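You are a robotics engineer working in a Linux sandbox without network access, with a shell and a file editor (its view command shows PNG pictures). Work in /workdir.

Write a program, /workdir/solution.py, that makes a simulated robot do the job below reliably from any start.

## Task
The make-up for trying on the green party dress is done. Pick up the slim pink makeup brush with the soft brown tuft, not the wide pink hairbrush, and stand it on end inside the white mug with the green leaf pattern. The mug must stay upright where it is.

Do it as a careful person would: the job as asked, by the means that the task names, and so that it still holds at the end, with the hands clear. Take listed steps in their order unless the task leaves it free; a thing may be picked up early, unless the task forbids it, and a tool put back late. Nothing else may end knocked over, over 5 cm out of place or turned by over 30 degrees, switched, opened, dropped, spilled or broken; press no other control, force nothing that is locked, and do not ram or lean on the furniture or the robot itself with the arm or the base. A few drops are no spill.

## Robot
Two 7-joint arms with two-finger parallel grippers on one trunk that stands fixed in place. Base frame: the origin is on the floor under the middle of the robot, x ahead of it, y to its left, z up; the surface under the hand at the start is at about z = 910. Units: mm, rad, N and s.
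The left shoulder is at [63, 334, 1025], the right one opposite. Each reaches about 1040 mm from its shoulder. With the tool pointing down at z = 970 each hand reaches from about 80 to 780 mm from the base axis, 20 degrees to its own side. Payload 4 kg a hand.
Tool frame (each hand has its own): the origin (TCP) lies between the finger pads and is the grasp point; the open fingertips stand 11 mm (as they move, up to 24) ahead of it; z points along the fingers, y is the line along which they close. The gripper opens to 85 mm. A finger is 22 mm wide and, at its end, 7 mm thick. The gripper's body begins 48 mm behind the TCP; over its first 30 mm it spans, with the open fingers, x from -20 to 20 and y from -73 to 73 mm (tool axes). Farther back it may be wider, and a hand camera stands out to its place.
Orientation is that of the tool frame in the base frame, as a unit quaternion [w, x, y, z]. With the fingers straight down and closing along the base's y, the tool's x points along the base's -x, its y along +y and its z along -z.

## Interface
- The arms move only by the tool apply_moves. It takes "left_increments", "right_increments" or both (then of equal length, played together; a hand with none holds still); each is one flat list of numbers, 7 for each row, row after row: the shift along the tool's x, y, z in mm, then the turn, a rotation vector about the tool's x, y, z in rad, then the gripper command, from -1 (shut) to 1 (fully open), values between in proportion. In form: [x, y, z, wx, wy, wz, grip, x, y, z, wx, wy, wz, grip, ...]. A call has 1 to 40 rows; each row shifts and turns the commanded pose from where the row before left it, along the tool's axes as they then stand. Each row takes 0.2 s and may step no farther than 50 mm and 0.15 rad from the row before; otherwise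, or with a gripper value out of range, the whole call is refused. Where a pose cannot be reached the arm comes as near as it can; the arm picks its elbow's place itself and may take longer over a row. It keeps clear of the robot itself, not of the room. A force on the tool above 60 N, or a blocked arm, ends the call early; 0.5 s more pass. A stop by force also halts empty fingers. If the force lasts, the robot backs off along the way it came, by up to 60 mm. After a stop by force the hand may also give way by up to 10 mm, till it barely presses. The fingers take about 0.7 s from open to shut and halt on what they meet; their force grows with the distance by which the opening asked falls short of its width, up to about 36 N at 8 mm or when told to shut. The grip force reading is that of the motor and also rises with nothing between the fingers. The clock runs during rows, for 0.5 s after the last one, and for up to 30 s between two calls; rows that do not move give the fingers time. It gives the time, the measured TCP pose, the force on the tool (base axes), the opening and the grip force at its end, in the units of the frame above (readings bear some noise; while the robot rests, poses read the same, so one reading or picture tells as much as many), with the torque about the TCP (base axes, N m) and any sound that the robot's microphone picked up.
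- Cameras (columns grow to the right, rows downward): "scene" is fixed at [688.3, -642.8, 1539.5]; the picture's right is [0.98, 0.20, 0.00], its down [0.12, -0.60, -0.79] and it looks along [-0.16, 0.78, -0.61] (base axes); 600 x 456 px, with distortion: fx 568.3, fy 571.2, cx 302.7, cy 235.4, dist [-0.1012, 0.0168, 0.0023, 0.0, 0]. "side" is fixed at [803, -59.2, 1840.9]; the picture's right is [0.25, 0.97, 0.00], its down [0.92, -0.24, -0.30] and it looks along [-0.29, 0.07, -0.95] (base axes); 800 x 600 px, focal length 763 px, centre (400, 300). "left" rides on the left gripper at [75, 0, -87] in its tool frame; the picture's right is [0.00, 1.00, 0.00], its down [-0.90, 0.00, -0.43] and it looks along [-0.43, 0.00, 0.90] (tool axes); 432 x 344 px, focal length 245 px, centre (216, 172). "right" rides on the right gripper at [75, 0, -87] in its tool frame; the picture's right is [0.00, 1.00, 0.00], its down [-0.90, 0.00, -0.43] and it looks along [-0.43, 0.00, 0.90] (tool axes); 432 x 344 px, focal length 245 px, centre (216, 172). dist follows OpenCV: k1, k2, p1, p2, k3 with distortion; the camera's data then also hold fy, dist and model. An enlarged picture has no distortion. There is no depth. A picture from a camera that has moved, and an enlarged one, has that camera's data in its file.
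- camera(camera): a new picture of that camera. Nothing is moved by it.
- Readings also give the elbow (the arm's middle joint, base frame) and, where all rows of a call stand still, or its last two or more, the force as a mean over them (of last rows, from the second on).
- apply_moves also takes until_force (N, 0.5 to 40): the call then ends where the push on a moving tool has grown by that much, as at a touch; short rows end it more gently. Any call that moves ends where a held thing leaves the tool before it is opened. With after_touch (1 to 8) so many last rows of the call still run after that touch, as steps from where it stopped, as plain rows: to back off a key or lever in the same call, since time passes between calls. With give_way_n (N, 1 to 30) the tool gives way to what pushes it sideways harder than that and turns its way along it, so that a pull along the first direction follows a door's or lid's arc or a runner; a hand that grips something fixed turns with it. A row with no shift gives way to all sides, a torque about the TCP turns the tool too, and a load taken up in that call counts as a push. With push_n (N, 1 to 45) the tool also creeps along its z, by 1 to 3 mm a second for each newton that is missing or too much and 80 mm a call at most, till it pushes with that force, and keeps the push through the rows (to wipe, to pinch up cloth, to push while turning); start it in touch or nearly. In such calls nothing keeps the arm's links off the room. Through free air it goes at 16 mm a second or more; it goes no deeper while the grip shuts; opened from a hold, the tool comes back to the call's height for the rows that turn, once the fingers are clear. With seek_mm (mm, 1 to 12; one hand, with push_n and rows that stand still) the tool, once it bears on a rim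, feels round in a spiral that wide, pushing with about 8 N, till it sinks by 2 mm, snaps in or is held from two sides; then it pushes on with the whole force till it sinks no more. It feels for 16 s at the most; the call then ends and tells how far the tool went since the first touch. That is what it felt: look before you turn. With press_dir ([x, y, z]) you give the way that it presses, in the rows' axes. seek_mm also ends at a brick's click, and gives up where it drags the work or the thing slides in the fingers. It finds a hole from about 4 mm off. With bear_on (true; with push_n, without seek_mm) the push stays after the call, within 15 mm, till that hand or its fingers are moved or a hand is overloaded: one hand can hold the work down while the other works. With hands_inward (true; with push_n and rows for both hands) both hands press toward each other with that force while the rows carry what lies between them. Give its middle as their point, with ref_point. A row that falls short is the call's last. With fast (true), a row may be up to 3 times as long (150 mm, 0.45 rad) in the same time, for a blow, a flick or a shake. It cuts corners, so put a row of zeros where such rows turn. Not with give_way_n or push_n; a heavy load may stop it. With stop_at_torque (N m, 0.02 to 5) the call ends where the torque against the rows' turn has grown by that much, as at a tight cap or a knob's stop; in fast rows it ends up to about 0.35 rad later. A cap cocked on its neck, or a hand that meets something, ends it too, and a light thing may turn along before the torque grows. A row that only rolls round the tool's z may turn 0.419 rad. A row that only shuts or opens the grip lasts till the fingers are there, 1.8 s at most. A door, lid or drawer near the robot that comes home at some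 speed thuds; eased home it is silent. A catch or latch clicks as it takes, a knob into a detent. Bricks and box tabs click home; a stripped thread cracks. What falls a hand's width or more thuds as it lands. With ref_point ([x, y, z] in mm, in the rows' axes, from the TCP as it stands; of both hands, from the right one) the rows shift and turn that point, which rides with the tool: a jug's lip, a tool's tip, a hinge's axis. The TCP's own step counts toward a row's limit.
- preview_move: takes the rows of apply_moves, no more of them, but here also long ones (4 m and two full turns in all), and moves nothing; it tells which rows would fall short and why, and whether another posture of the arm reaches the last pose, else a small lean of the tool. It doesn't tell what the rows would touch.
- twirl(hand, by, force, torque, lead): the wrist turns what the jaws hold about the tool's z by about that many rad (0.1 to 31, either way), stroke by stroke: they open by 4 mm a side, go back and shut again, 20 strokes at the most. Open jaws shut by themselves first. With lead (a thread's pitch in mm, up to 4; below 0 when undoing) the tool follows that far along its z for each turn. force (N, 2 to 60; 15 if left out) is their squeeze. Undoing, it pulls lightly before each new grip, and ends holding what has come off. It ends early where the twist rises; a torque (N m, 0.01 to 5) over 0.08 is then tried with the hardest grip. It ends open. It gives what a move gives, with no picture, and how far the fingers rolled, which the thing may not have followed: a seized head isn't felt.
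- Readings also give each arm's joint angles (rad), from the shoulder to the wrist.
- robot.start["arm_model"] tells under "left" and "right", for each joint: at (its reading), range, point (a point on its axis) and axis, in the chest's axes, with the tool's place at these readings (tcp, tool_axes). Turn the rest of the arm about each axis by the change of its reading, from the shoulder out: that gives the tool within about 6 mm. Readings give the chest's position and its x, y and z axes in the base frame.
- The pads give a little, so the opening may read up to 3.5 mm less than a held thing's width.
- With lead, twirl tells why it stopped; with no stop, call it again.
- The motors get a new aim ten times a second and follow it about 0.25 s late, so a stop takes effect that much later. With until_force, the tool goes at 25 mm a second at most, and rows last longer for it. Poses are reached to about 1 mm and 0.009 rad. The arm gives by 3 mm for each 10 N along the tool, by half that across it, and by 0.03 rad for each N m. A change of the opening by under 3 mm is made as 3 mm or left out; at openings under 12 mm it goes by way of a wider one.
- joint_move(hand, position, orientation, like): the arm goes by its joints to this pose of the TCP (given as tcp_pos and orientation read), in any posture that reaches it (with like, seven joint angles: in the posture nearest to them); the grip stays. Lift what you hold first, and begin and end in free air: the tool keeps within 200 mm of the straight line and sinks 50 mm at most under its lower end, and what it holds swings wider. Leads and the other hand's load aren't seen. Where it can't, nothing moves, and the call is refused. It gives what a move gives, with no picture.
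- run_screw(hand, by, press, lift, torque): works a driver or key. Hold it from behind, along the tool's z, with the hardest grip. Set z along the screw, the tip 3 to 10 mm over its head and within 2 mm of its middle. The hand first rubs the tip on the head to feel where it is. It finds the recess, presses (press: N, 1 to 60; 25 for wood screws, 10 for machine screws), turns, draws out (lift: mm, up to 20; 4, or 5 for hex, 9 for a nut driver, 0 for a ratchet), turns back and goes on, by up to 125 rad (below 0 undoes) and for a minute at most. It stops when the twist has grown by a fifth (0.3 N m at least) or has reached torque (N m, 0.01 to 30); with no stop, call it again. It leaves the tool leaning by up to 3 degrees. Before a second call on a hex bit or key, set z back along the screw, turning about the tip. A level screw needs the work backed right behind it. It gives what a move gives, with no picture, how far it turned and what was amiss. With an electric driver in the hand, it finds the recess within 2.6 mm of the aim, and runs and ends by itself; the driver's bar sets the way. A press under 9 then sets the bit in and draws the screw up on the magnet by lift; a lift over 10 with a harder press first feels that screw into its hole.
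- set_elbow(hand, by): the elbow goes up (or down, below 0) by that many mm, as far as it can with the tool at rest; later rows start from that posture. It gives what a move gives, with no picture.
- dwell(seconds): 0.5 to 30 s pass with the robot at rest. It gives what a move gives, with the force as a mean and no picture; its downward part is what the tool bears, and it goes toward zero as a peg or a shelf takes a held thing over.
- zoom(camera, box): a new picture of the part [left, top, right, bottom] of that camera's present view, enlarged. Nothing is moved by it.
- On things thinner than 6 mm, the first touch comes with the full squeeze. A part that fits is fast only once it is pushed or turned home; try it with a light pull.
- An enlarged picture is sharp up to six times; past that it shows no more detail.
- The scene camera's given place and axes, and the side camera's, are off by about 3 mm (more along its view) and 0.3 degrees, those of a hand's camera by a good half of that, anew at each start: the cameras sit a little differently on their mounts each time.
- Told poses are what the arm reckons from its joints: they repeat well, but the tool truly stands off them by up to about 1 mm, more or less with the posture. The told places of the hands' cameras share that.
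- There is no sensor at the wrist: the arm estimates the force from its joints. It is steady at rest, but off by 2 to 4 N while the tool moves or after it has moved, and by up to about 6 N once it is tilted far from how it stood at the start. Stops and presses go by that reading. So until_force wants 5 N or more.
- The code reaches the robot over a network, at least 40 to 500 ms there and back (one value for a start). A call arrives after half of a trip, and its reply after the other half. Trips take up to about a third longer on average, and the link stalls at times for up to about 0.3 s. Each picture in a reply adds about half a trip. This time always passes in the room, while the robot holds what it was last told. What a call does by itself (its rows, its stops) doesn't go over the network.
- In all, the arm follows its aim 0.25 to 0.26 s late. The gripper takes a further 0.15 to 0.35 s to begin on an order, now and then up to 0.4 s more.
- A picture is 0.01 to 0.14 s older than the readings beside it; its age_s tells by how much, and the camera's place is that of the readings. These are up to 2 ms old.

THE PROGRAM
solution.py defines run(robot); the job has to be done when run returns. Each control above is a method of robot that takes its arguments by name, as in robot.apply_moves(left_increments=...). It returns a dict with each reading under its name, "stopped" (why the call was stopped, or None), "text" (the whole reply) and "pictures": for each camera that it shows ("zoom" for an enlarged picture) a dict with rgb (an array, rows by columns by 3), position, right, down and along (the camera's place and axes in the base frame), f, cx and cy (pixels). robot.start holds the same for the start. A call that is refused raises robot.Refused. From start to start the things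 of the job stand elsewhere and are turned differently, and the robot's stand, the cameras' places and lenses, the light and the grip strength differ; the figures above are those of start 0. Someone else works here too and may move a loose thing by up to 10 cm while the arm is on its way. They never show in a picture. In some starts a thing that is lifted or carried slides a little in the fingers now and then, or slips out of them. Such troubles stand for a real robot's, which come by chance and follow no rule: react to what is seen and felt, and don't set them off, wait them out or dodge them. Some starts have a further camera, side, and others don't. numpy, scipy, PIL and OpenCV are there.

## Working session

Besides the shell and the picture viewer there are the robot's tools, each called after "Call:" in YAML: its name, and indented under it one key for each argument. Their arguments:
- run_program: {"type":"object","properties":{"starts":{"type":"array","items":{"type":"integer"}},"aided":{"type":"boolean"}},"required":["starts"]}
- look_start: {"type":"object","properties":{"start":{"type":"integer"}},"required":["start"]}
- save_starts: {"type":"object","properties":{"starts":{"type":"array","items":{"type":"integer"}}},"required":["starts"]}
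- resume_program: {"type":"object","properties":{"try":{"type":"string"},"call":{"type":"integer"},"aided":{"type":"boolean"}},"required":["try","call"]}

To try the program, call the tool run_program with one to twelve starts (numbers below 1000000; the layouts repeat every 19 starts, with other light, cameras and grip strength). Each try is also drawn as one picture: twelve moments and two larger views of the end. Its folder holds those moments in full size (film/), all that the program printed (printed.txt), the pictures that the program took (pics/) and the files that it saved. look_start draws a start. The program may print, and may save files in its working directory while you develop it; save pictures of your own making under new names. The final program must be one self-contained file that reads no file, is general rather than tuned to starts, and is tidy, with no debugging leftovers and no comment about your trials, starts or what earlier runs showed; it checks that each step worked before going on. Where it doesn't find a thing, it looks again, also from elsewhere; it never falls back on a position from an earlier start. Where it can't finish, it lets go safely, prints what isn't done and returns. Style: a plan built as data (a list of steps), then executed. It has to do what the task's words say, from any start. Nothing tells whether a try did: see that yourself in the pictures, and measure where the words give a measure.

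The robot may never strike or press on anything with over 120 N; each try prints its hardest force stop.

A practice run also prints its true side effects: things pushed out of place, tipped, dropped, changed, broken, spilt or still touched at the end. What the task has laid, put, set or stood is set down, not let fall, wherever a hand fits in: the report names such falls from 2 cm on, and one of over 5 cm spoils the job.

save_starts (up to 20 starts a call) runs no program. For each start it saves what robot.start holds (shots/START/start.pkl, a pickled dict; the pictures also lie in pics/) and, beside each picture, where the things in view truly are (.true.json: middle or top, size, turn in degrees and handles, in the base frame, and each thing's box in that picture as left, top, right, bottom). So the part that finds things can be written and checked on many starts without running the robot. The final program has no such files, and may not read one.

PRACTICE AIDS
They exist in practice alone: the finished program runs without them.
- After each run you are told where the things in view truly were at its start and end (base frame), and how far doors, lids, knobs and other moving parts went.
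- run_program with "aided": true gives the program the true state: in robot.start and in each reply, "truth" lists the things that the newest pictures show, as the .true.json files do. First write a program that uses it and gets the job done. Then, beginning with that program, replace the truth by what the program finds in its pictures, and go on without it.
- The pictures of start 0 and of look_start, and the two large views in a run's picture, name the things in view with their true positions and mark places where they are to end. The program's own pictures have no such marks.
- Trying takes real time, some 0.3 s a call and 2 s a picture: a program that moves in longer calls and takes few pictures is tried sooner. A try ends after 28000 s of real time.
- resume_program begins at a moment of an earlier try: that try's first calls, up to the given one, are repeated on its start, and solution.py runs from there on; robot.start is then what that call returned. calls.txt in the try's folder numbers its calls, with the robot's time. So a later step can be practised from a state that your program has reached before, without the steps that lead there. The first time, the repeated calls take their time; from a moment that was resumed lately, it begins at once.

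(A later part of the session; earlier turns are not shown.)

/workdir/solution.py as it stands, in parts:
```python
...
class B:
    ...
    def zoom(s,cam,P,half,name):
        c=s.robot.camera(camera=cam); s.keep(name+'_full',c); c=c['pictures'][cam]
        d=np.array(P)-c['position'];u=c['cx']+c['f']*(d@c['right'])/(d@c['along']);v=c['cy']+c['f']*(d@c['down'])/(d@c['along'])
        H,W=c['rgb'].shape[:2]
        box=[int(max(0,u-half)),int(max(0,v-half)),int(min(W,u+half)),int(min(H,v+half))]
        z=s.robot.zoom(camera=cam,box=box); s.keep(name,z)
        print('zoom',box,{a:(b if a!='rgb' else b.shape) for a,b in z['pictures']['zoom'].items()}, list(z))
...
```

```bash
cd /workdir/runs/002_start2; ls . pics film | head -80; cut -c1-420 printed.txt | grep -v '^zoom' | head -50; cat calls.txt | cut -c1-150 | head -12
```

```text
.:
00_brush_top_full.pkl
01_brush_top.pkl
02_brush_b_full.pkl
03_brush_b.pkl
04_brush_side_full.pkl
05_brush_side.pkl
06_far_full.pkl
07_far.pkl
08_mug_top_full.pkl
09_mug_top.pkl
10_mug_side_full.pkl
11_mug_side.pkl
12_mug_scene_full.pkl
13_mug_scene.pkl
14_brush_scene_full.pkl
15_brush_scene.pkl
16_brush_sidecam_full.pkl
17_brush_sidecam.pkl
calls.txt
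film
film.png
pics
printed.txt
solution.py

film:
00_0s.png
01_7s.png
02_7s.png
03_15s.png
04_15s.png
05_20s.png
06_20s.png
07_22s.png
08_22s.png
09_23s.png
10_23s.png
11_24s.png

pics:
000_left.json
000_left.png
000_right.json
000_right.png
000_scene.json
000_scene.png
000_side.json
000_side.png
006_left.json
006_left.png
007_zoom.json
007_zoom.png
010_left.json
010_left.png
011_zoom.json
011_zoom.png
013_left.json
013_left.png
014_zoom.json
014_zoom.png
017_left.json
017_left.png
018_zoom.json
018_zoom.png
022_right.json
022_right.png
023_zoom.json
023_zoom.png
025_right.json
025_right.png
026_zoom.json
026_zoom.png
027_scene.json
027_scene.png
028_zoom.json
028_zoom.png
029_scene.json
029_scene.png
030_zoom.json
{'stopped': None, 'text': 'left hand would fall short: row 1, 2 (row 1: joint 6 at its end (1 is at the shoulder); short by 58.0 mm and 0.0 rad; no clear posture reaches the last pose from here)', 'left hand would fall short': 'row 1, 2 (row 1: joint 6 at its end (1 is at the shoulder); short by 58.0 mm and 0.0 rad; no clear posture reaches the last pose from here)', 'truth': [{'name': 'makeup brush', 'centre': [522.
{'stopped': None, 'text': 'every row is in reach', 'every row is in reach': '', 'truth': [{'name': 'makeup brush', 'centre': [522.0, 120.0, 926.0], 'size': [173.0, 31.0, 31.0], 'yaw': -160.0, 'tilt': 0, 'foot_top_z': [910.0, 941.0]}, {'name': 'leaf mug', 'top': [515.0, -98.0, 916.0], 'size': [33.0, 33.0], 'yaw': -3.0}, {'name': 'leaf-pattern mug', 'centre': [533.0, -99.0, 960.0], 'size': [94.0, 57.0, 100.0], 'yaw': -
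{'stopped': None, 'text': 'left hand would fall short: row 1 (row 1: joint 6, 7 at its end (1 is at the shoulder); short by 1.0 mm and 0.14 rad; another posture of the arm reaches the last pose)', 'left hand would fall short': 'row 1 (row 1: joint 6, 7 at its end (1 is at the shoulder); short by 1.0 mm and 0.14 rad; another posture of the arm reaches the last pose)', 'truth': [{'name': 'makeup brush', 'centre': [522.
go right [ 400 -300 1250] -> [400.2, -300.0, 1250.4] None [-0.75  0.28 -1.26  1.05  0.29  1.98  2.76] [1.1, 0.1, -0.4] 85.3 0.0 [] 1.3
go left [ 540  120 1100] -> [490.6, 130.8, 1121.7] None [ 0.28  0.66 -0.22  0.73 -0.01  2.05  2.67] [-0.6, 2.2, -0.4] 85.3 0.0 [] 1.7
time_s: 4.2
left_tcp_pos: [490.6, 130.8, 1121.7]
left_orientation: [-0.161, 0.0, 0.987, 0.001]
left_contact_force: [-0.6, 2.2, -0.4]
left_wrist_torque: [-0.34, 0.19, 0.13]
left_gripper_width: 85.3
left_grasp_force: 0.0
left_joint angles: [0.279, 0.665, -0.216, 0.731, -0.01, 2.047, 2.667]
left_elbow: [309.9, 264.0, 1357.0]
left hand out of reach, approached as far as the arm can: row 5 (row 5: joint 6 at its end (1 is at the shoulder); short by 19.0 mm and 0.035 rad)
right_tcp_pos: [400.5, -299.9, 1250.0]
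right_orientation: [0.001, 0.001, 1.0, 0.001]
right_contact_force: [1.0, 0.6, -0.4]
right_wrist_torque: [-0.18, 0.23, -0.06]
right_gripper_width: 85.3
right_grasp_force: 0.1
right_joint angles: [-0.74, 0.284, -1.258, 1.047, 0.297, 1.986, 2.758]
right_elbow: [136.1, -413.2, 1430.0]
left joints allow a turn about the tool's z of: [0.524, -5.76]
chest position: [0.1, 0.2, 1025.0]
chest axes: [[1.0, 0.0, 0.0], [0.0, 1.0, 0.0], [0.0, 0.0, 1.0]]
go left [ 520  170 1000] -> [519.4, 169.8, 999.8] None [ 0.36  0.46  0.05  1.41 -0.03  1.28  1.6 ] [0.0, 0.4, 1.1] 85.3 0.0 [] 2.0
go left [510 180 980] -> [509.8, 180.1, 981.0] None [-0.29  0.42 -0.1   2.01 -1.15  0.97  2.25] [0.5, -2.3, 2.8] 85.3 0.0 [] 2.2
go left [ 650  200 1200] -> [650.5, 199.0, 1199.6] None [ 0.21  0.57 -0.13  0.63  0.16  1.66  2.88] [-1.3, -1.3, 0.9] 85.3 0.1 [] 3.0
go left [ 400  250 1200] -> [399.2, 249.2, 1199.6] None [ 0.12  0.1  -0.13  1.26  0.01  1.78  2.9 ] [1.2, -0.7, 0.2] 85.3 0.0 [] 1.6
go right [ 540 -100 1130] -> [461.5, -211.4, 1196.5] None [ 0.17  0.44 -0.17  0.84  0.01  2.05  2.82] [-0.7, 1.2, 0.1] 85.3 0.0 [] 2.0
go right [ 420 -140 1100] -> [419.1, -139.9, 1099.8] None [ 0.31  0.17 -0.25  1.51  0.09  1.39  2.58] [-0.7, 1.2, -0.4] 85.3 0.0 [] 1.1
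1 0.1 s preview_move
2 0.2 s preview_move
3 0.4 s preview_move
4 2.0 s apply_moves
5 4.2 s apply_moves
6 4.3 s camera
7 4.5 s zoom
8 7.2 s apply_moves
9 7.3 s camera
10 7.5 s zoom
11 10.1 s apply_moves
12 10.2 s camera
```

View /workdir/runs/002_start2/film.png

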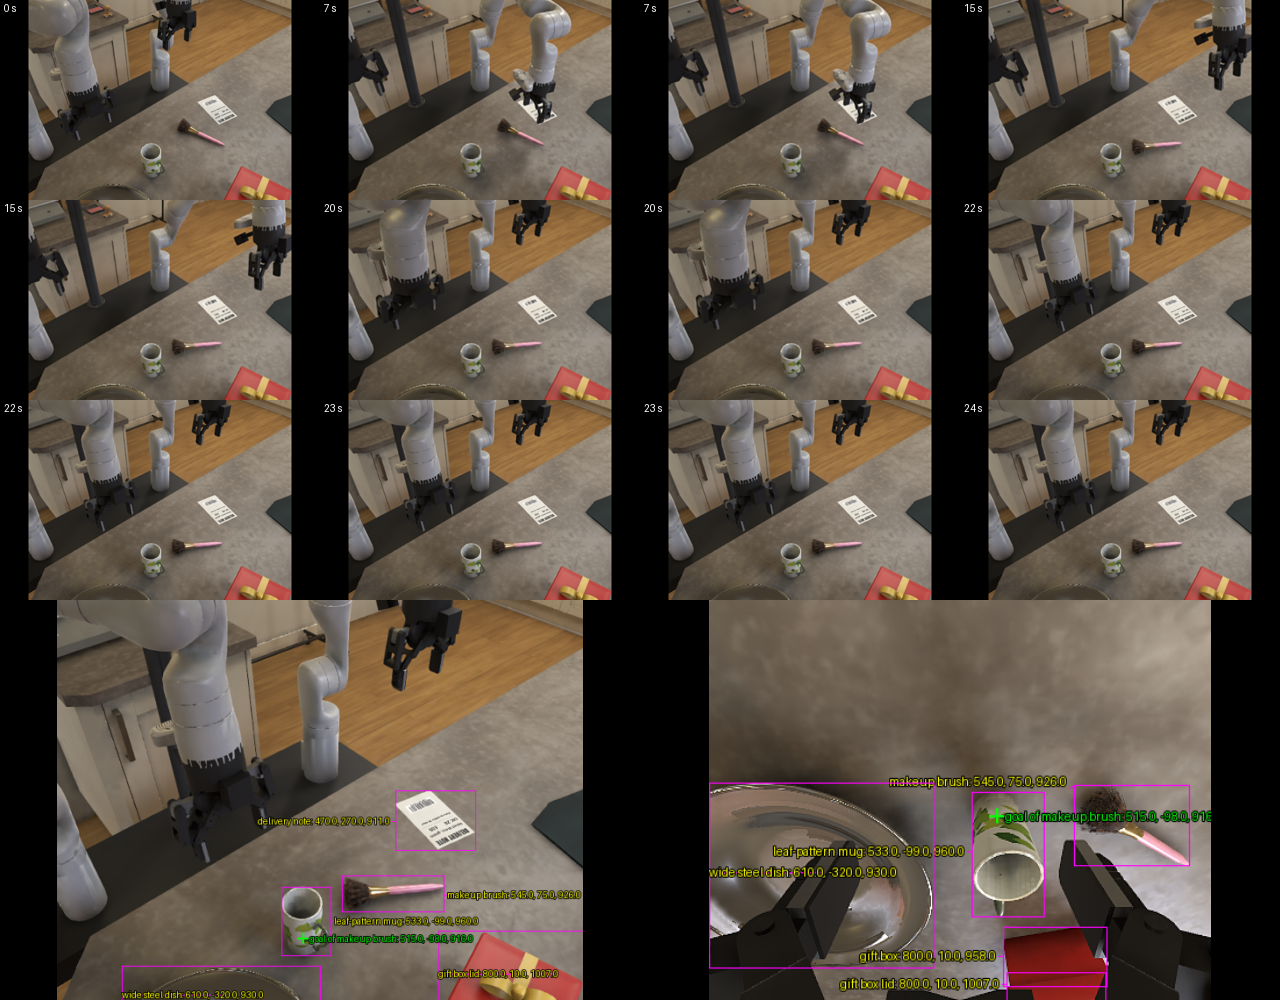

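```bash
cd /workdir/runs/002_start2; python3 - <<'E'
import pickle,glob,cv2,numpy as np
ims=[]
for f in sorted(glob.glob('*.pkl')):
    r=pickle.load(open(f,'rb'))
    print(f,[(t['centre'],t['yaw']) for t in r['truth'] if t['name']=='makeup brush'],[t['name'] for t in r['truth'] if 'hair' in t['name']])
    if 'full' not in f:
        im=r['pictures']['zoom']['rgb'][...,::-1]
        ims.append(cv2.resize(im,(540,420),interpolation=cv2.INTER_CUBIC))
cv2.imwrite('/workdir/v.png',np.vstack([np.hstack(ims[i:i+3]) for i in (0,3,6)]))
E
tail -22 calls.txt
```

```text
00_brush_top_full.pkl [([522.0, 120.0, 926.0], -160.0)] []
01_brush_top.pkl [([522.0, 120.0, 926.0], -160.0)] []
02_brush_b_full.pkl [([522.0, 120.0, 926.0], -160.0)] []
03_brush_b.pkl [([522.0, 120.0, 926.0], -160.0)] []
04_brush_side_full.pkl [([545.0, 75.0, 926.0], -122.0)] []
05_brush_side.pkl [([545.0, 75.0, 926.0], -122.0)] []
06_far_full.pkl [([545.0, 75.0, 926.0], -122.0)] []
07_far.pkl [([545.0, 75.0, 926.0], -122.0)] []
08_mug_top_full.pkl [([545.0, 75.0, 926.0], -122.0)] []
09_mug_top.pkl [([545.0, 75.0, 926.0], -122.0)] []
10_mug_side_full.pkl [([545.0, 75.0, 926.0], -122.0)] []
11_mug_side.pkl [([545.0, 75.0, 926.0], -122.0)] []
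12_mug_scene_full.pkl [([545.0, 75.0, 926.0], -122.0)] []
13_mug_scene.pkl [([545.0, 75.0, 926.0], -122.0)] []
14_brush_scene_full.pkl [([545.0, 75.0, 926.0], -122.0)] []
15_brush_scene.pkl [([545.0, 75.0, 926.0], -122.0)] []
16_brush_sidecam_full.pkl [([545.0, 75.0, 926.0], -122.0)] []
17_brush_sidecam.pkl [([545.0, 75.0, 926.0], -122.0)] []
8 7.2 s apply_moves
9 7.3 s camera
10 7.5 s zoom
11 10.1 s apply_moves
12 10.2 s camera
13 10.4 s zoom
14 14.7 s apply_moves
15 14.8 s camera
16 15.0 s zoom
17 17.2 s apply_moves
18 20.0 s apply_moves
19 20.2 s camera
20 20.4 s zoom
21 21.9 s apply_moves
22 22.0 s camera
23 22.2 s zoom
24 22.4 s camera
25 22.6 s zoom
26 22.8 s camera
27 23.0 s zoom
28 23.2 s camera
29 23.4 s zoom
```

View /workdir/v.png

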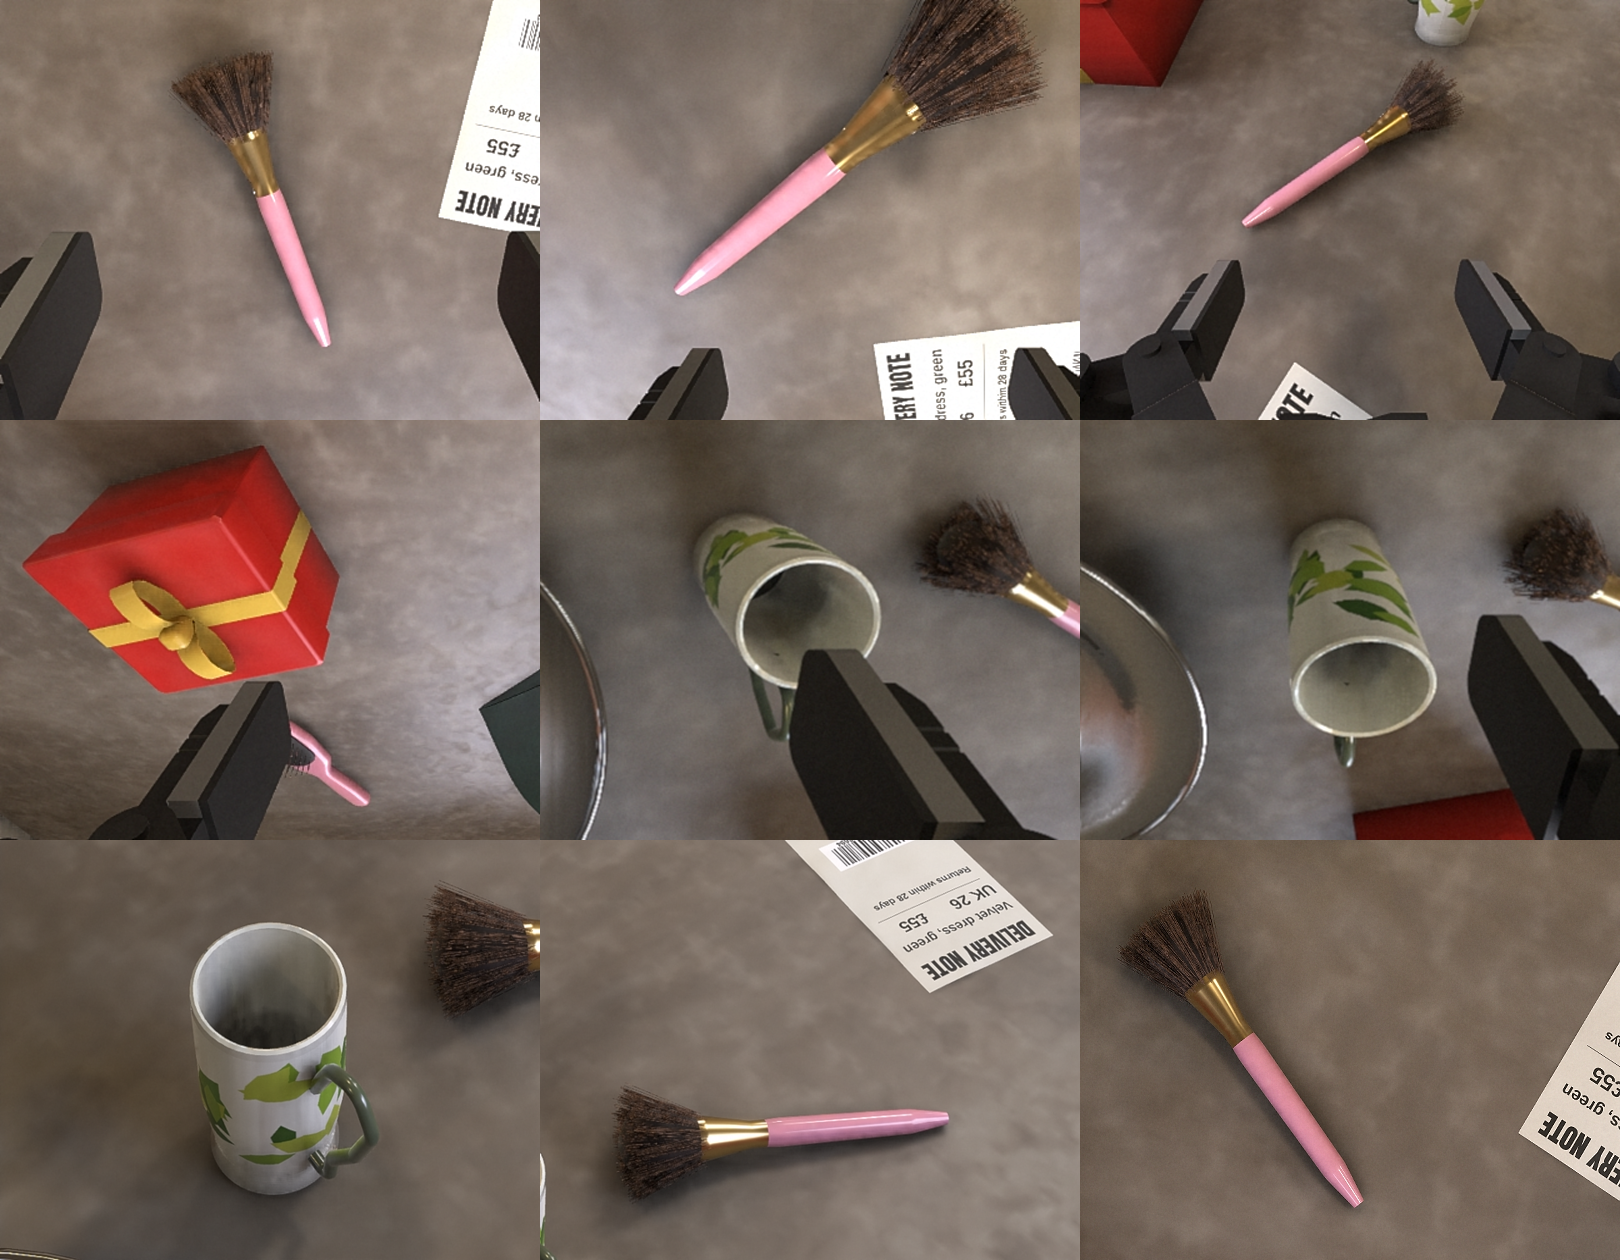

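```bash
cd /workdir/runs/002_start2; python3 - <<'E'
import pickle,glob,cv2,numpy as np
def L(f): return pickle.load(open(f,'rb'))['pictures']['zoom']
def ray(c,u,v):
    H,W=c['rgb'].shape[:2]
    u=(u+.5)*W/540-.5;v=(v+.5)*H/420-.5
    d=c['along']+c['right']*(u+.5-c['cx'])/c['f']+c['down']*(v+.5-c['cy'])/c['f'];return c['position'],d/np.linalg.norm(d)
def tri(*rs):
    A=sum(np.eye(3)-np.outer(d,d) for o,d in rs);b=sum((np.eye(3)-np.outer(d,d))@o for o,d in rs)
    p=np.linalg.solve(A,b);return p.round(1),[round(float(np.linalg.norm(np.cross(p-o,d))),1) for o,d in rs]
a,b=L('01_brush_top.pkl'),L('03_brush_b.pkl')
print('tip',tri(ray(a,326,346),ray(b,678-540,293)))
print('pg',tri(ray(a,268,194),ray(b,837-540,160)))
print('gt',tri(ray(a,247,136),ray(b,903-540,102)))
a,b,c=L('05_brush_side.pkl'),L('15_brush_scene.pkl'),L('17_brush_sidecam.pkl')
print('tip',tri(ray(a,1244-1080,224),ray(b,948-540,1119-840),ray(c,1359-1080,1205-840)))
print('pg',tri(ray(a,1366-1080,144),ray(b,768-540,1132-840),ray(c,1244-1080,1041-840)))
print('gt',tri(ray(a,1404-1080,119),ray(b,702-540,1138-840),ray(c,1203-1080,986-840)))
def pl(r,z): o,d=r;return (o+d*(z-o[2])/d[2]).round(1)
for z in (920,925):
  P=[pl(ray(c,u-1080,v-840),z) for u,v in((1359,1205),(1244,1041),(1203,986),(1152,918),(1120,955),(1205,890),(1187,998),(1221,975),(1234,1048),(1254,1033))]
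  print([round(np.linalg.norm(p-P[0]),1) for p in P],np.linalg.norm(P[4]-P[5]),np.linalg.norm(P[6]-P[7]),np.linalg.norm(P[8]-P[9]))
m=L('13_mug_scene.pkl')
P=[pl(ray(m,u,v-840),1010) for u,v in ((191,988),(347,988),(269,922),(269,1054))];print(P,np.linalg.norm(P[0]-P[1]),np.linalg.norm(P[2]-P[3]))
P=[pl(ray(m,u,v-840),910) for u,v in ((213,1150),(328,1150),(270,1196))];print(P,np.linalg.norm(P[0]-P[1]))
for f in ('01_brush_top','03_brush_b','13_mug_scene'):
    im=L(f+'.pkl')['rgb']
E
cd /workdir; python3 - <<'E'
import cv2,numpy as np
ims=[]
for i in range(0,20,2):
    for c in('left','right'):
        im=cv2.imread(f'shots/{i}/pics/000_{c}.png');cv2.putText(im,str(i),(5,30),0,1,(0,255,255),2);ims.append(im)
cv2.imwrite('v.png',np.vstack([np.hstack(ims[i:i+4]) for i in range(0,16,4)]))
E
```

```text
tip (array([601.8, 150.7, 919.5]), [0.7, 0.7])
pg (array([510.8, 118.6, 932.1]), [0.9, 0.9])
gt (array([481.3, 107.9, 926.1]), [0.3, 0.3])
tip (array([590.3, 149.6, 912.1]), [1.0, 2.7, 2.5])
pg (array([537.3,  68.1, 920.2]), [2.2, 3.4, 1.4])
gt (array([519. ,  39.1, 922.5]), [2.9, 3.2, 0.4])
[np.float64(0.0), np.float64(97.3), np.float64(131.6), np.float64(174.5), np.float64(171.0), np.float64(172.6), np.float64(131.9), np.float64(131.0), np.float64(97.7), np.float64(97.7)] 54.624262008744815 20.80865204668486 12.59364919314495
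[np.float64(0.0), np.float64(96.8), np.float64(130.9), np.float64(173.7), np.float64(170.1), np.float64(171.7), np.float64(131.2), np.float64(130.3), np.float64(97.1), np.float64(97.2)] 54.40147056835875 20.66930090738439 12.455520864259352
[array([ 496.4, -119.6, 1010. ]), array([ 534.5,  -76.2, 1010. ]), array([ 492.6,  -79. , 1010. ]), array([ 536.9, -115.7, 1010. ])] 57.750930728430696 57.52721095273085
[array([ 502.2, -119.9,  910. ]), array([532.9, -85. , 910. ]), array([ 532.8, -115.4,  910. ])] 46.48117898676839
```

View /workdir/v.png

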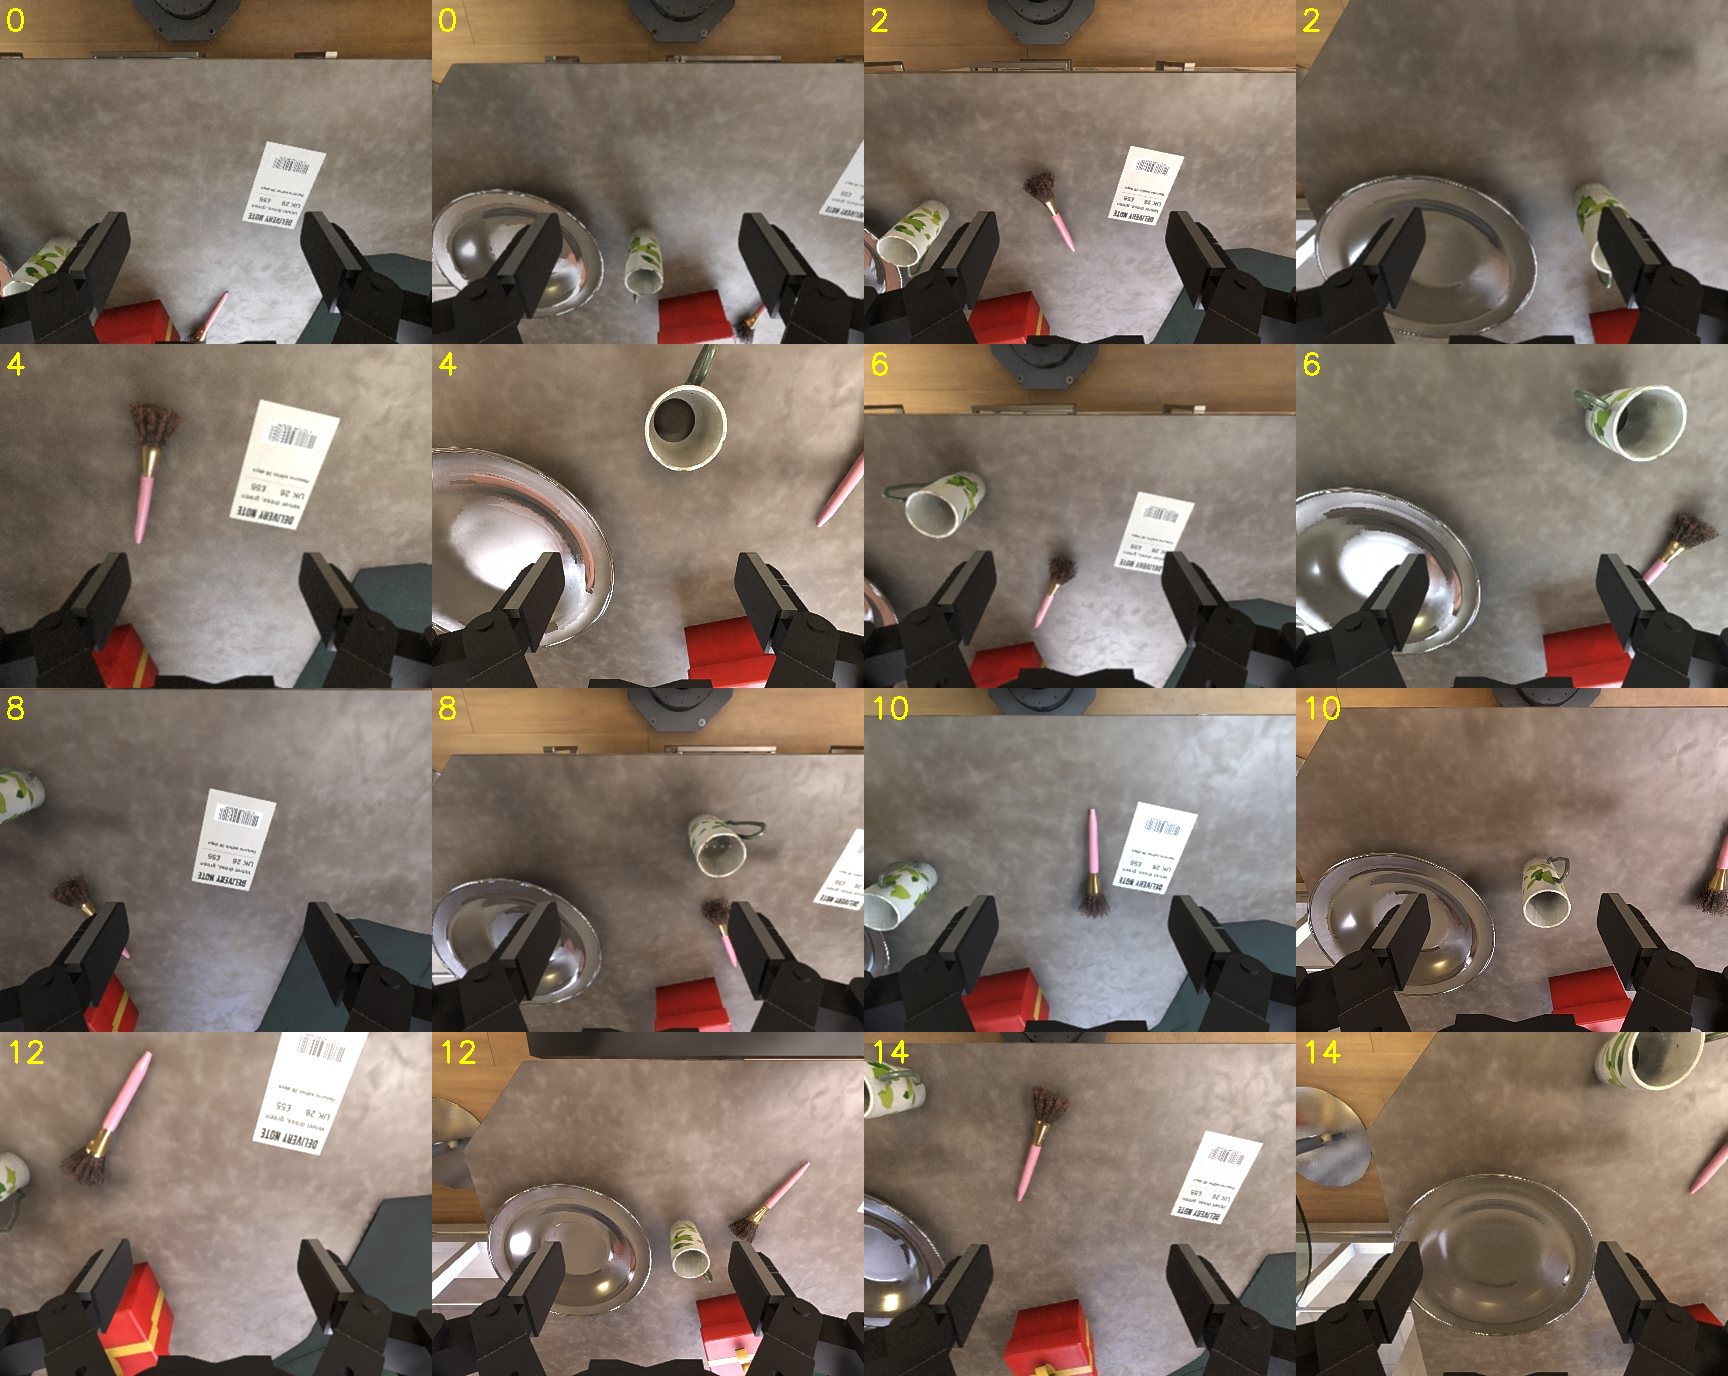

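Call:
save_starts:
  starts: [20,21,22,23,24,25,26,27,28,29,30,31,32,33,34,35,36,37,38,39]

```text
shots/20: start.pkl, pics/000_scene.true.json, pics/000_right.true.json, pics/000_left.true.json, pics/000_side.true.json
shots/21: start.pkl, pics/000_scene.true.json, pics/000_right.true.json, pics/000_left.true.json, pics/000_side.true.json
shots/22: start.pkl, pics/000_scene.true.json, pics/000_right.true.json, pics/000_left.true.json, pics/000_side.true.json
shots/23: start.pkl, pics/000_scene.true.json, pics/000_right.true.json, pics/000_left.true.json, pics/000_side.true.json
shots/24: start.pkl, pics/000_scene.true.json, pics/000_right.true.json, pics/000_left.true.json, pics/000_side.true.json
shots/25: start.pkl, pics/000_scene.true.json, pics/000_right.true.json, pics/000_left.true.json, pics/000_side.true.json
shots/26: start.pkl, pics/000_scene.true.json, pics/000_right.true.json, pics/000_left.true.json, pics/000_side.true.json
shots/27: start.pkl, pics/000_scene.true.json, pics/000_right.true.json, pics/000_left.true.json, pics/000_side.true.json
shots/28: start.pkl, pics/000_scene.true.json, pics/000_right.true.json, pics/000_left.true.json, pics/000_side.true.json
shots/29: start.pkl, pics/000_scene.true.json, pics/000_right.true.json, pics/000_left.true.json, pics/000_side.true.json
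shots/30: start.pkl, pics/000_scene.true.json, pics/000_right.true.json, pics/000_left.true.json, pics/000_side.true.json
shots/31: start.pkl, pics/000_scene.true.json, pics/000_right.true.json, pics/000_left.true.json, pics/000_side.true.json
shots/32: start.pkl, pics/000_scene.true.json, pics/000_right.true.json, pics/000_left.true.json, pics/000_side.true.json
shots/33: start.pkl, pics/000_scene.true.json, pics/000_right.true.json, pics/000_left.true.json, pics/000_side.true.json
shots/34: start.pkl, pics/000_scene.true.json, pics/000_right.true.json, pics/000_left.true.json, pics/000_side.true.json
shots/35: start.pkl, pics/000_scene.true.json, pics/000_right.true.json, pics/000_left.true.json, pics/000_side.true.json
shots/36: start.pkl, pics/000_scene.true.json, pics/000_right.true.json, pics/000_left.true.json, pics/000_side.true.json
shots/37: start.pkl, pics/000_scene.true.json, pics/000_right.true.json, pics/000_left.true.json, pics/000_side.true.json
shots/38: start.pkl, pics/000_scene.true.json, pics/000_right.true.json, pics/000_left.true.json, pics/000_side.true.json
shots/39: start.pkl, pics/000_scene.true.json, pics/000_right.true.json, pics/000_left.true.json, pics/000_side.true.json
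```

Call:
save_starts:
  starts: [40,41,42,43,44,45,46,47,48,49,50,51,52,53,54,55,56,57,58,59]

```text
shots/40: start.pkl, pics/000_scene.true.json, pics/000_right.true.json, pics/000_left.true.json, pics/000_side.true.json
shots/41: start.pkl, pics/000_scene.true.json, pics/000_right.true.json, pics/000_left.true.json, pics/000_side.true.json
shots/42: start.pkl, pics/000_scene.true.json, pics/000_right.true.json, pics/000_left.true.json, pics/000_side.true.json
shots/43: start.pkl, pics/000_scene.true.json, pics/000_right.true.json, pics/000_left.true.json, pics/000_side.true.json
shots/44: start.pkl, pics/000_scene.true.json, pics/000_right.true.json, pics/000_left.true.json, pics/000_side.true.json
shots/45: start.pkl, pics/000_scene.true.json, pics/000_right.true.json, pics/000_left.true.json, pics/000_side.true.json
shots/46: start.pkl, pics/000_scene.true.json, pics/000_right.true.json, pics/000_left.true.json, pics/000_side.true.json
shots/47: start.pkl, pics/000_scene.true.json, pics/000_right.true.json, pics/000_left.true.json, pics/000_side.true.json
shots/48: start.pkl, pics/000_scene.true.json, pics/000_right.true.json, pics/000_left.true.json, pics/000_side.true.json
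shots/49: start.pkl, pics/000_scene.true.json, pics/000_right.true.json, pics/000_left.true.json, pics/000_side.true.json
shots/50: start.pkl, pics/000_scene.true.json, pics/000_right.true.json, pics/000_left.true.json, pics/000_side.true.json
shots/51: start.pkl, pics/000_scene.true.json, pics/000_right.true.json, pics/000_left.true.json, pics/000_side.true.json
shots/52: start.pkl, pics/000_scene.true.json, pics/000_right.true.json, pics/000_left.true.json, pics/000_side.true.json
shots/53: start.pkl, pics/000_scene.true.json, pics/000_right.true.json, pics/000_left.true.json, pics/000_side.true.json
shots/54: start.pkl, pics/000_scene.true.json, pics/000_right.true.json, pics/000_left.true.json, pics/000_side.true.json
shots/55: start.pkl, pics/000_scene.true.json, pics/000_right.true.json, pics/000_left.true.json, pics/000_side.true.json
shots/56: start.pkl, pics/000_scene.true.json, pics/000_right.true.json, pics/000_left.true.json, pics/000_side.true.json
shots/57: start.pkl, pics/000_scene.true.json, pics/000_right.true.json, pics/000_left.true.json, pics/000_side.true.json
shots/58: start.pkl, pics/000_scene.true.json, pics/000_right.true.json, pics/000_left.true.json, pics/000_side.true.json
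shots/59: start.pkl, pics/000_scene.true.json, pics/000_right.true.json, pics/000_left.true.json, pics/000_side.true.json
```

```bash
mkdir -p /workdir/src; cd /workdir/src; cat > p0_head.py <<'E'
"""Stand the pink makeup brush, tuft up, in the white mug with the green leaves.

One hand takes the brush by its gold ferrule, swings it upright and lowers it until it rests on
the mug's floor. The other hand's camera watches the mug and the brush's tip meanwhile.
A hand's pose is (x, y, z, yaw, tilt): yaw is the heading of the tool's x, tilt swings the fingers
from straight down toward that heading. Lengths are in mm, angles in rad.
"""
from collections import namedtuple
from itertools import product

import cv2
import numpy as np
from scipy.spatial.transform import Rotation

HANDS = ("left", "right")
OTHER = {"left": "right", "right": "left"}
UP = np.array([0.0, 0.0, 1.0])
TABLE_Z = 910.0
WORK_AREA = ((150.0, 1000.0), (-650.0, 600.0))

# The brush, measured from the tip of its handle.
HANDLE_END, FERRULE_END, BRUSH_END = 97.0, 131.0, 174.0
HANDLE_RADIUS = 6.3
LYING_Z = TABLE_Z + 12.0

RIM_Z, RIM_RADIUS, MUG_FLOOR_Z = TABLE_Z + 100.0, 27.4, TABLE_Z + 6.0
BOX_HALF, BOX_TOP, BOW_TOP = 70.0, TABLE_Z + 100.0, TABLE_Z + 125.0
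DISH_RADIUS, DISH_TOP = 146.0, TABLE_Z + 39.0

Brush = namedtuple("Brush", "tip axis score")
Prism = namedtuple("Prism", "centre yaw half rounding top")


def heading(angle):
    """Level unit vectors at these angles."""
    return np.stack([np.cos(angle), np.sin(angle), np.zeros_like(angle, dtype=float)], -1)


def wrap(angle):
    return (angle + np.pi) % (2 * np.pi) - np.pi


def length(vectors):
    return np.linalg.norm(vectors, axis=-1)


E
cat > p2_kin.py <<'E'
# ---------------------------------------------------------------- arms and room

CAMERA_AT = np.array([75.0, 0.0, -87.0])
CAMERA_PITCH = 0.445
FINGER_REACH, FINGER_HALF_WIDTH = 24.0, 11.0


def tool_frame(pose):
    """The tool's axes, as columns, for poses of shape (..., 5)."""
    ahead, tilt = heading(pose[..., 3]), pose[..., 4:5]
    x = np.cos(tilt) * ahead + np.sin(tilt) * UP
    z = np.sin(tilt) * ahead - np.cos(tilt) * UP
    return np.stack([x, np.cross(z, x), z], -1)


def between(waypoints, counts):
    """Poses along straight legs through waypoints (..., n, 5), so many to each leg."""
    legs = []
    for leg, count in enumerate(counts):
        share = np.arange(1, count + 1)[:, None] / count
        start, end = waypoints[..., leg:leg + 1, :], waypoints[..., leg + 1:leg + 2, :]
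        legs.append(start + share * (end - start))
    return np.concatenate(legs, -2)


def hand_balls(opening):
    """Balls (x, y, z, radius) in tool axes that fill the hand, its camera and its wrist."""
    pad, tip = opening / 2, FINGER_REACH - 13.0 * (opening / 85.0) ** 2
    finger = [(5, pad + 3, tip - 7, 7), (4, pad + 4, tip - 20, 9), (3, pad + 8, tip - 34, 11),
              (4, pad + 20, tip - 48, 14), (5, 46 + 0.14 * opening, -66, 17)]
    balls = [(sx * x, sy * y, z, r) for x, y, z, r in finger for sx in (1, -1) for sy in (1, -1)]
    balls += [(0, 0, z, 47) for z in (-100, -140, -180, -230, -290)]
    balls += [(76, 0, -90, 25), (-52, 0, -100, 30), (72, 24, -180, 32), (72, -24, -180, 32)]
    return np.array(balls, float)


def brush_balls(brush):
    """Balls that fill the brush, in the axes that it is given in."""
    stations = [(5, 6), (25, 7), (45, 7), (65, 7), (85, 7), (115, 10), (142, 17), (160, 22)]
    return np.array([[*(brush.tip + s * brush.axis), r] for s, r in stations])


def carried(balls, poses):
    """Balls given in tool axes, in the base frame at each of these poses."""
    centres = poses[..., None, :3] + balls[:, :3] @ np.swapaxes(tool_frame(poses), -1, -2)
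    return np.concatenate([centres, np.broadcast_to(balls[:, 3:], centres.shape[:-1] + (1,))], -1)


def gap_to_things(balls, prisms):
    """The least gap between a set of balls (..., n, 4) and upright rounded prisms."""
    least = np.full(balls.shape[:-1], np.inf)
    for prism in prisms:
        c, s = np.cos(prism.yaw), np.sin(prism.yaw)
        off = np.abs((balls[..., :2] - prism.centre) @ np.array([[c, -s], [s, c]])) - prism.half
        beside = length(np.maximum(off, 0)) + np.minimum(off.max(-1), 0) - prism.rounding
        above = balls[..., 2] - prism.top
        gap = np.hypot(np.maximum(beside, 0), np.maximum(above, 0))
        least = np.minimum(least, gap + np.minimum(np.maximum(beside, above), 0))
    return (least - balls[..., 3]).min(-1)


def gap_to_balls(balls, others):
    """The least gap between a set of balls (..., n, 4) and the balls others (m, 4)."""
    a, b = balls[..., :3], others[:, :3]
    square = (a * a).sum(-1)[..., None] - 2 * a @ b.T + (b * b).sum(-1)
    return ((np.sqrt(np.maximum(square, 0)) - others[:, 3]).min(-1) - balls[..., 3]).min(-1)


class Arm:
    """One arm's kinematics, worked out for many postures at once."""

    def __init__(self, start, hand):
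        model, chest = start["arm_model"][hand], np.array(start["chest axes"], float)
        self.rest = np.array(model["at"])
        self.low, self.high = np.array(model["range"]).T
        self.points = start["chest position"] + np.array(model["point"]) @ chest
        self.axes = np.array(model["axis"]) @ chest
        self.axes /= length(self.axes)[:, None]
        self.tcp = start["chest position"] + np.array(model["tcp"]) @ chest
        self.tool = Rotation.from_matrix((np.array(model["tool_axes"]) @ chest).T).as_matrix()

    def forward(self, joints):
        """TCP, tool frame, and each joint's point and axis, for joints of shape (..., 7)."""
        turn, shift, points, axes = np.eye(3), np.zeros(joints.shape[:-1] + (3,)), [], []
        for k, (point, axis) in enumerate(zip(self.points, self.axes)):
            points.append(turn @ point + shift)
            axes.append(np.broadcast_to(turn @ axis, shift.shape))
            angle, skew = (joints[..., k] - self.rest[k])[..., None, None], np.cross(np.eye(3), axis)
            turn = turn @ (np.eye(3) + np.sin(angle) * skew + (1 - np.cos(angle)) * (skew @ skew))
            shift = points[-1] - turn @ point
        return turn @ self.tcp + shift, turn @ self.tool, np.stack(points, -2), np.stack(axes, -2)

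    def follow(self, joints, paths):
        """Postures along paths (n, k, 5), and each path's least room to a joint's end.

        The room is negative where the arm cannot follow.
        """
        joints = np.broadcast_to(joints, (len(paths), 7)).copy()
        postures, room, lever = [], np.full(len(paths), np.inf), 300.0
        middle, span = (self.low + self.high) / 2, (self.high - self.low) / 2
        for poses in np.swapaxes(paths, 0, 1):
            wanted = tool_frame(poses)
            for round_ in range(5):
                tcp, frame, points, axes = self.forward(joints)
                twist = 0.5 * np.cross(frame, wanted, axis=-2).sum(-1)
                error = np.concatenate([(poses[:, :3] - tcp) / lever, twist], -1)
                if round_ == 4:
                    break
                jacobian = np.concatenate([np.cross(axes, tcp[:, None] - points) / lever, axes], -1)
                normal = np.swapaxes(jacobian, 1, 2) @ jacobian + 1e-3 * np.eye(6)
                ease = -0.15 * ((joints - middle) / span) ** 7 * (round_ == 0)
                rest = error - np.einsum("nj,nje->ne", ease, jacobian)
                step = ease + (jacobian @ np.linalg.solve(normal, rest[..., None]))[..., 0]
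                joints = np.clip(joints + np.clip(step, -0.5, 0.5), self.low, self.high)
            ends = np.minimum(joints - self.low, self.high - joints)
            ends[:, 3] = np.minimum(ends[:, 3], joints[:, 3] - 0.3)
            room = np.minimum(room, np.where(length(error) < 0.015, ends.min(-1), -1.0))
            postures.append(joints)
        return np.stack(postures, 1), room

    def balls(self, joints):
        """Balls that fill the arm and its hand in these postures."""
        tcp, frame, points, _ = self.forward(joints)
        shoulder, elbow, wrist = (points[..., k, :] for k in (1, 3, 5))
        parts = [(shoulder + t * (elbow - shoulder), 58) for t in (0, 0.25, 0.5, 0.75, 1)]
        parts += [(elbow + t * (wrist - elbow), 58) for t in (0.25, 0.5, 0.75, 1)]
        parts += [(tcp + frame @ np.array([x, 0.0, z]), r) for x, z, r in
                  ((0, -240, 52), (30, -175, 82), (15, -90, 85), (0, -25, 66))]
        return np.stack([np.concatenate([p, np.full(p.shape[:-1] + (1,), r)], -1) for p, r in parts], -2)


E
cat > p3_rig.py <<'E'
# ---------------------------------------------------------------- driving the robot

class Setback(Exception):
    """A step did not work; back names the step to take up again, if not the usual one."""

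    def __init__(self, why, back=None):
        super().__init__(why)
        self.back = back


class Rig:
    """The robot with its latest readings."""

    def __init__(self, robot):
        self.robot, self.reading = robot, robot.start
        self.arms = {hand: Arm(robot.start, hand) for hand in HANDS}
        self.grips = dict.fromkeys(HANDS, 1.0)

    def frame(self, hand):
        return Rotation.from_quat(np.roll(self.reading[hand + "_orientation"], -1)).as_matrix()

    def pose(self, hand):
        _, y, z = self.frame(hand).T
        yaw = np.arctan2(y[0], -y[1])
        return np.array([*self.reading[hand + "_tcp_pos"], yaw, np.arctan2(z @ heading(yaw), -z[2])])

    def joints(self, hand):
        return np.array(self.reading[hand + "_joint angles"], float)

    def balls(self, hand):
        return self.arms[hand].balls(self.joints(hand))

    def width(self, hand):
        return self.reading[hand + "_gripper_width"]

    def legs(self, hand, waypoints, stride, swing):
        """Poses from the present one through the waypoints, in steps of at most this size."""
        waypoints = np.vstack([self.pose(hand), waypoints])
        change = np.diff(waypoints, axis=0)
        counts = np.maximum(length(change[:, :3]) / stride, length(change[:, 3:]) / swing)
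        return between(waypoints, np.maximum(np.ceil(counts), 1).astype(int))

    def rows(self, hand, poses):
        place, frame, rows = self.pose(hand)[:3], self.frame(hand), []
        for pose, then in zip(poses, tool_frame(poses)):
            turn = Rotation.from_matrix(frame.T @ then).as_rotvec()
            rows += [*(frame.T @ (pose[:3] - place)), *turn, self.grips[hand]]
            place, frame = pose[:3], then
        return {hand + "_increments": [float(value) for value in rows]}

    def reaches(self, hand, waypoints):
        """Whether the robot itself finds every pose on this way in reach."""
        try:
            reply = self.robot.preview_move(**self.rows(hand, self.legs(hand, waypoints, 150.0, 0.45)))
        except self.robot.Refused:
            return False
        return "fall short" not in reply["text"]

    def move(self, hand, waypoints, stride=40.0, swing=0.12, **options):
        """Go through the waypoints; tells whether the hand arrived."""
        poses = self.legs(hand, waypoints, stride, swing)
        for part in np.array_split(poses, -(-len(poses) // 40)):
            self.reading = self.robot.apply_moves(**self.rows(hand, part), **options)
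            miss = self.pose(hand) - part[-1]
            if self.reading["stopped"] or length(miss[:3]) > 6 or length(wrap(miss[3:])) > 0.05:
                return False
        return True

    def shift(self, hand, by, **options):
        return self.move(hand, self.pose(hand) + [*by, 0, 0], **options)

    def open_to(self, hand, opening):
        self.grips[hand] = opening / 42.5 - 1
        self.reading = self.robot.apply_moves(**{hand + "_increments": ([0.0] * 6 + [self.grips[hand]]) * 3})

    def look(self, camera):
        return View(self.robot.camera(camera=camera)["pictures"][camera])

    def look_closer(self, camera, view, points):
        """An enlarged picture of the part of the camera's view that holds these points."""
        pixels, seen = view.project(points)
        if not seen.any():
            return view
        size = np.array(view.rgb.shape[1::-1])
        low, high = pixels[seen].min(0), pixels[seen].max(0)
        half = np.clip(((high - low) / size).max() / 2, 0.09, 0.5) * size
        middle = np.clip((low + high) / 2, half, size - half)
        box = [int(value) for value in (*(middle - half), *(middle + half))]
        return View(self.robot.zoom(camera=camera, box=box)["pictures"]["zoom"])


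E
cat > rec.py <<'E'
import pickle as _pk, time as _tm
class _Rec:
    def __init__(s,robot):
        s._r=robot; s.start=robot.start; s.Refused=robot.Refused; s.n=0; s.truth={}; s.last=dict(robot.start); s.note('start',robot.start,{})
    def note(s,name,r,k):
        for t in r.get('truth',[]): s.truth[t['name']]=t
        if 'left_tcp_pos' in r: s.last=r
        if r.get('pictures'):
            _pk.dump(dict(pictures=r['pictures'],truth=r.get('truth'),args=k,reading={a:b for a,b in s.last.items() if a not in('pictures','truth','text')}),open(f'{s.n:03d}_{name}.pkl','wb'))
        if name=='apply_moves':
            h='left' if 'left_increments' in k else 'right'
            extra=[l for l in r['text'].split('\n') if not l.startswith(('left_','right_','time_s','chest'))]
            b=[(t['centre'],t['yaw'],t['tilt'],t['foot_top_z']) for t in r.get('truth',[]) if t['name']=='makeup brush']
            print(f"   #{s.n} t={r['time_s']} {h} n={len(k[h+'_increments'])//7} {r[h+'_tcp_pos']} w={r[h+'_gripper_width']} F={r[h+'_contact_force']} q={np.round(r[h+'_joint angles'],2).tolist()} stop={r['stopped']} {extra} {b or ''}")
        if name=='preview_move' and 'fall short' in r['text']: print(f'   #{s.n} preview',r['text'][:200])
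        s.n+=1
    def __getattr__(s,name):
        def f(**k):
            r=getattr(s._r,name)(**k); s.note(name,r,k); return r
        return f
E
cat > probe2.py <<'E'
class View:
    def __init__(s,p): s.p=p; s.rgb=p['rgb']
    def project(s,P):
        c=s.p; d=P-c['position']; z=d@c['along']
        return np.stack([c['cx']+c['f']*(d@c['right'])/z,c['cy']+c['f']*(d@c['down'])/z],-1),z>0
def run(robot):
    robot=_Rec(robot); g=Rig(robot)
    def near(h,p):
        p=np.array(p,float); c=g.pose(h); p[3]=c[3]+wrap(p[3]-c[3]); return p
    def best(h,p,*more):
        for k in (0,1,-1):
            w=np.array([near(h,p)]+[near(h,p)+m for m in more])+[0,0,0,2*np.pi*k,0]
            q,room=g.arms[h].follow(g.joints(h),g.legs(h,w,60,0.3)[None]); ok=g.reaches(h,w)
            print('try',k,room,q[0,-1].round(2),ok)
            if ok: return w
        raise SystemExit
    for h,y in (('right',-190),('left',190)):
        g.move(h,near(h,[400,y,1230,np.pi,-0.35]))
    for h in HANDS: g.look(h)
    g.look('scene')
    T=robot.truth; mug=np.array(T['leaf mug']['top'][:2])
    az=np.radians(55); el=0.7; cam=np.array([*mug,1040])-300*(np.cos(el)*heading(az)-np.sin(el)*UP)
    p=np.array([0,0,0,az+np.pi,-(np.pi/2-el-0.3)]); p[:3]=cam-tool_frame(p)@CAMERA_AT
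    g.move('right',best('right',p)); g.look('right')
    a=0.5; h='left'; g.open_to(h,45)
    for i in range(3):
        b=robot.truth['makeup brush']; ax=heading(np.radians(b['yaw'])); G=np.array([*b['centre'][:2],924.])+ax*(116-86.5)
        grasp=np.array([0,0,0,np.radians(b['yaw']),-a]); z=tool_frame(grasp)[:,2]
        grasp[:3]=G-z*(913+24*np.cos(a)+11*np.sin(a)-924)/np.cos(a)
        g.move(h,best(h,grasp+[0,0,(70,35,35)[i],0,0])); g.look(h)
    g.move(h,near(h,grasp),stride=5,until_force=8); g.look(h)
    g.open_to(h,0); g.look(h)
    F=g.frame(h); tip=F.T@(G-116*ax-g.pose(h)[:3]); axis=F.T@ax
    g.shift(h,[0,0,20],stride=10); g.look(h); g.look('scene')
    g.shift(h,[0,0,70],stride=20); g.look(h)
    lean=0.17
    p=np.array([0,0,0,np.radians(-45),np.pi/2-a-lean]); F=tool_frame(p); u=F@axis; print(u)
    p[:3]=np.array([*mug,RIM_Z+35])-u*[1,1,0]*42-F@tip
    g.move(h,best(h,p),stride=25,swing=0.1); g.look(h)
    ball=np.array([*mug,1040])+np.array(list(product((-70,70),(-70,70),(-100,130))))
    g.look_closer('right',g.look('right'),ball); g.look_closer('scene',g.look('scene'),ball)
    g.shift(h,[0,0,-100],stride=10,until_force=7); g.look_closer('right',g.look('right'),ball)
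    g.shift(h,[0,0,-45],stride=2,until_force=5); print('tip',g.pose(h)[:3]+g.frame(h)@tip); g.look_closer('right',g.look('right'),ball)
    g.shift(h,[0,0,1.5]);g.open_to(h,32); g.look_closer('right',g.look('right'),ball)
    g.open_to(h,70); g.look_closer('right',g.look('right'),ball)
    g.shift(h,-g.frame(h)[:,2]*100,stride=15); g.look_closer('right',g.look('right'),ball); g.look(h)
    g.look_closer('scene',g.look('scene'),ball); robot.dwell(seconds=2); g.look('scene'); print(robot.truth['makeup brush'])
E
cat p0_head.py p2_kin.py p3_rig.py rec.py probe2.py > ../solution.py; cd ..; python3 -c "
import pickle
for i in range(60):
    s=pickle.load(open(f'shots/{i}/start.pkl','rb'))
    print(i,[(k,v.get('model'),v['rgb'].shape[:2]) for k,v in s['pictures'].items() if k in('scene','side')],end=' ') if (len(s['pictures'])<4 or any(v.get('model') not in (None,'radial') for v in s['pictures'].values())) else None
print(set((k,v.get('model'),v['rgb'].shape[:2]) for i in range(60) for k,v in pickle.load(open(f'shots/{i}/start.pkl','rb'))['pictures'].items()))
"
```

```text
{('scene', 'radial', (456, 600)), ('right', None, (344, 432)), ('side', None, (600, 800)), ('left', None, (344, 432))}
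```

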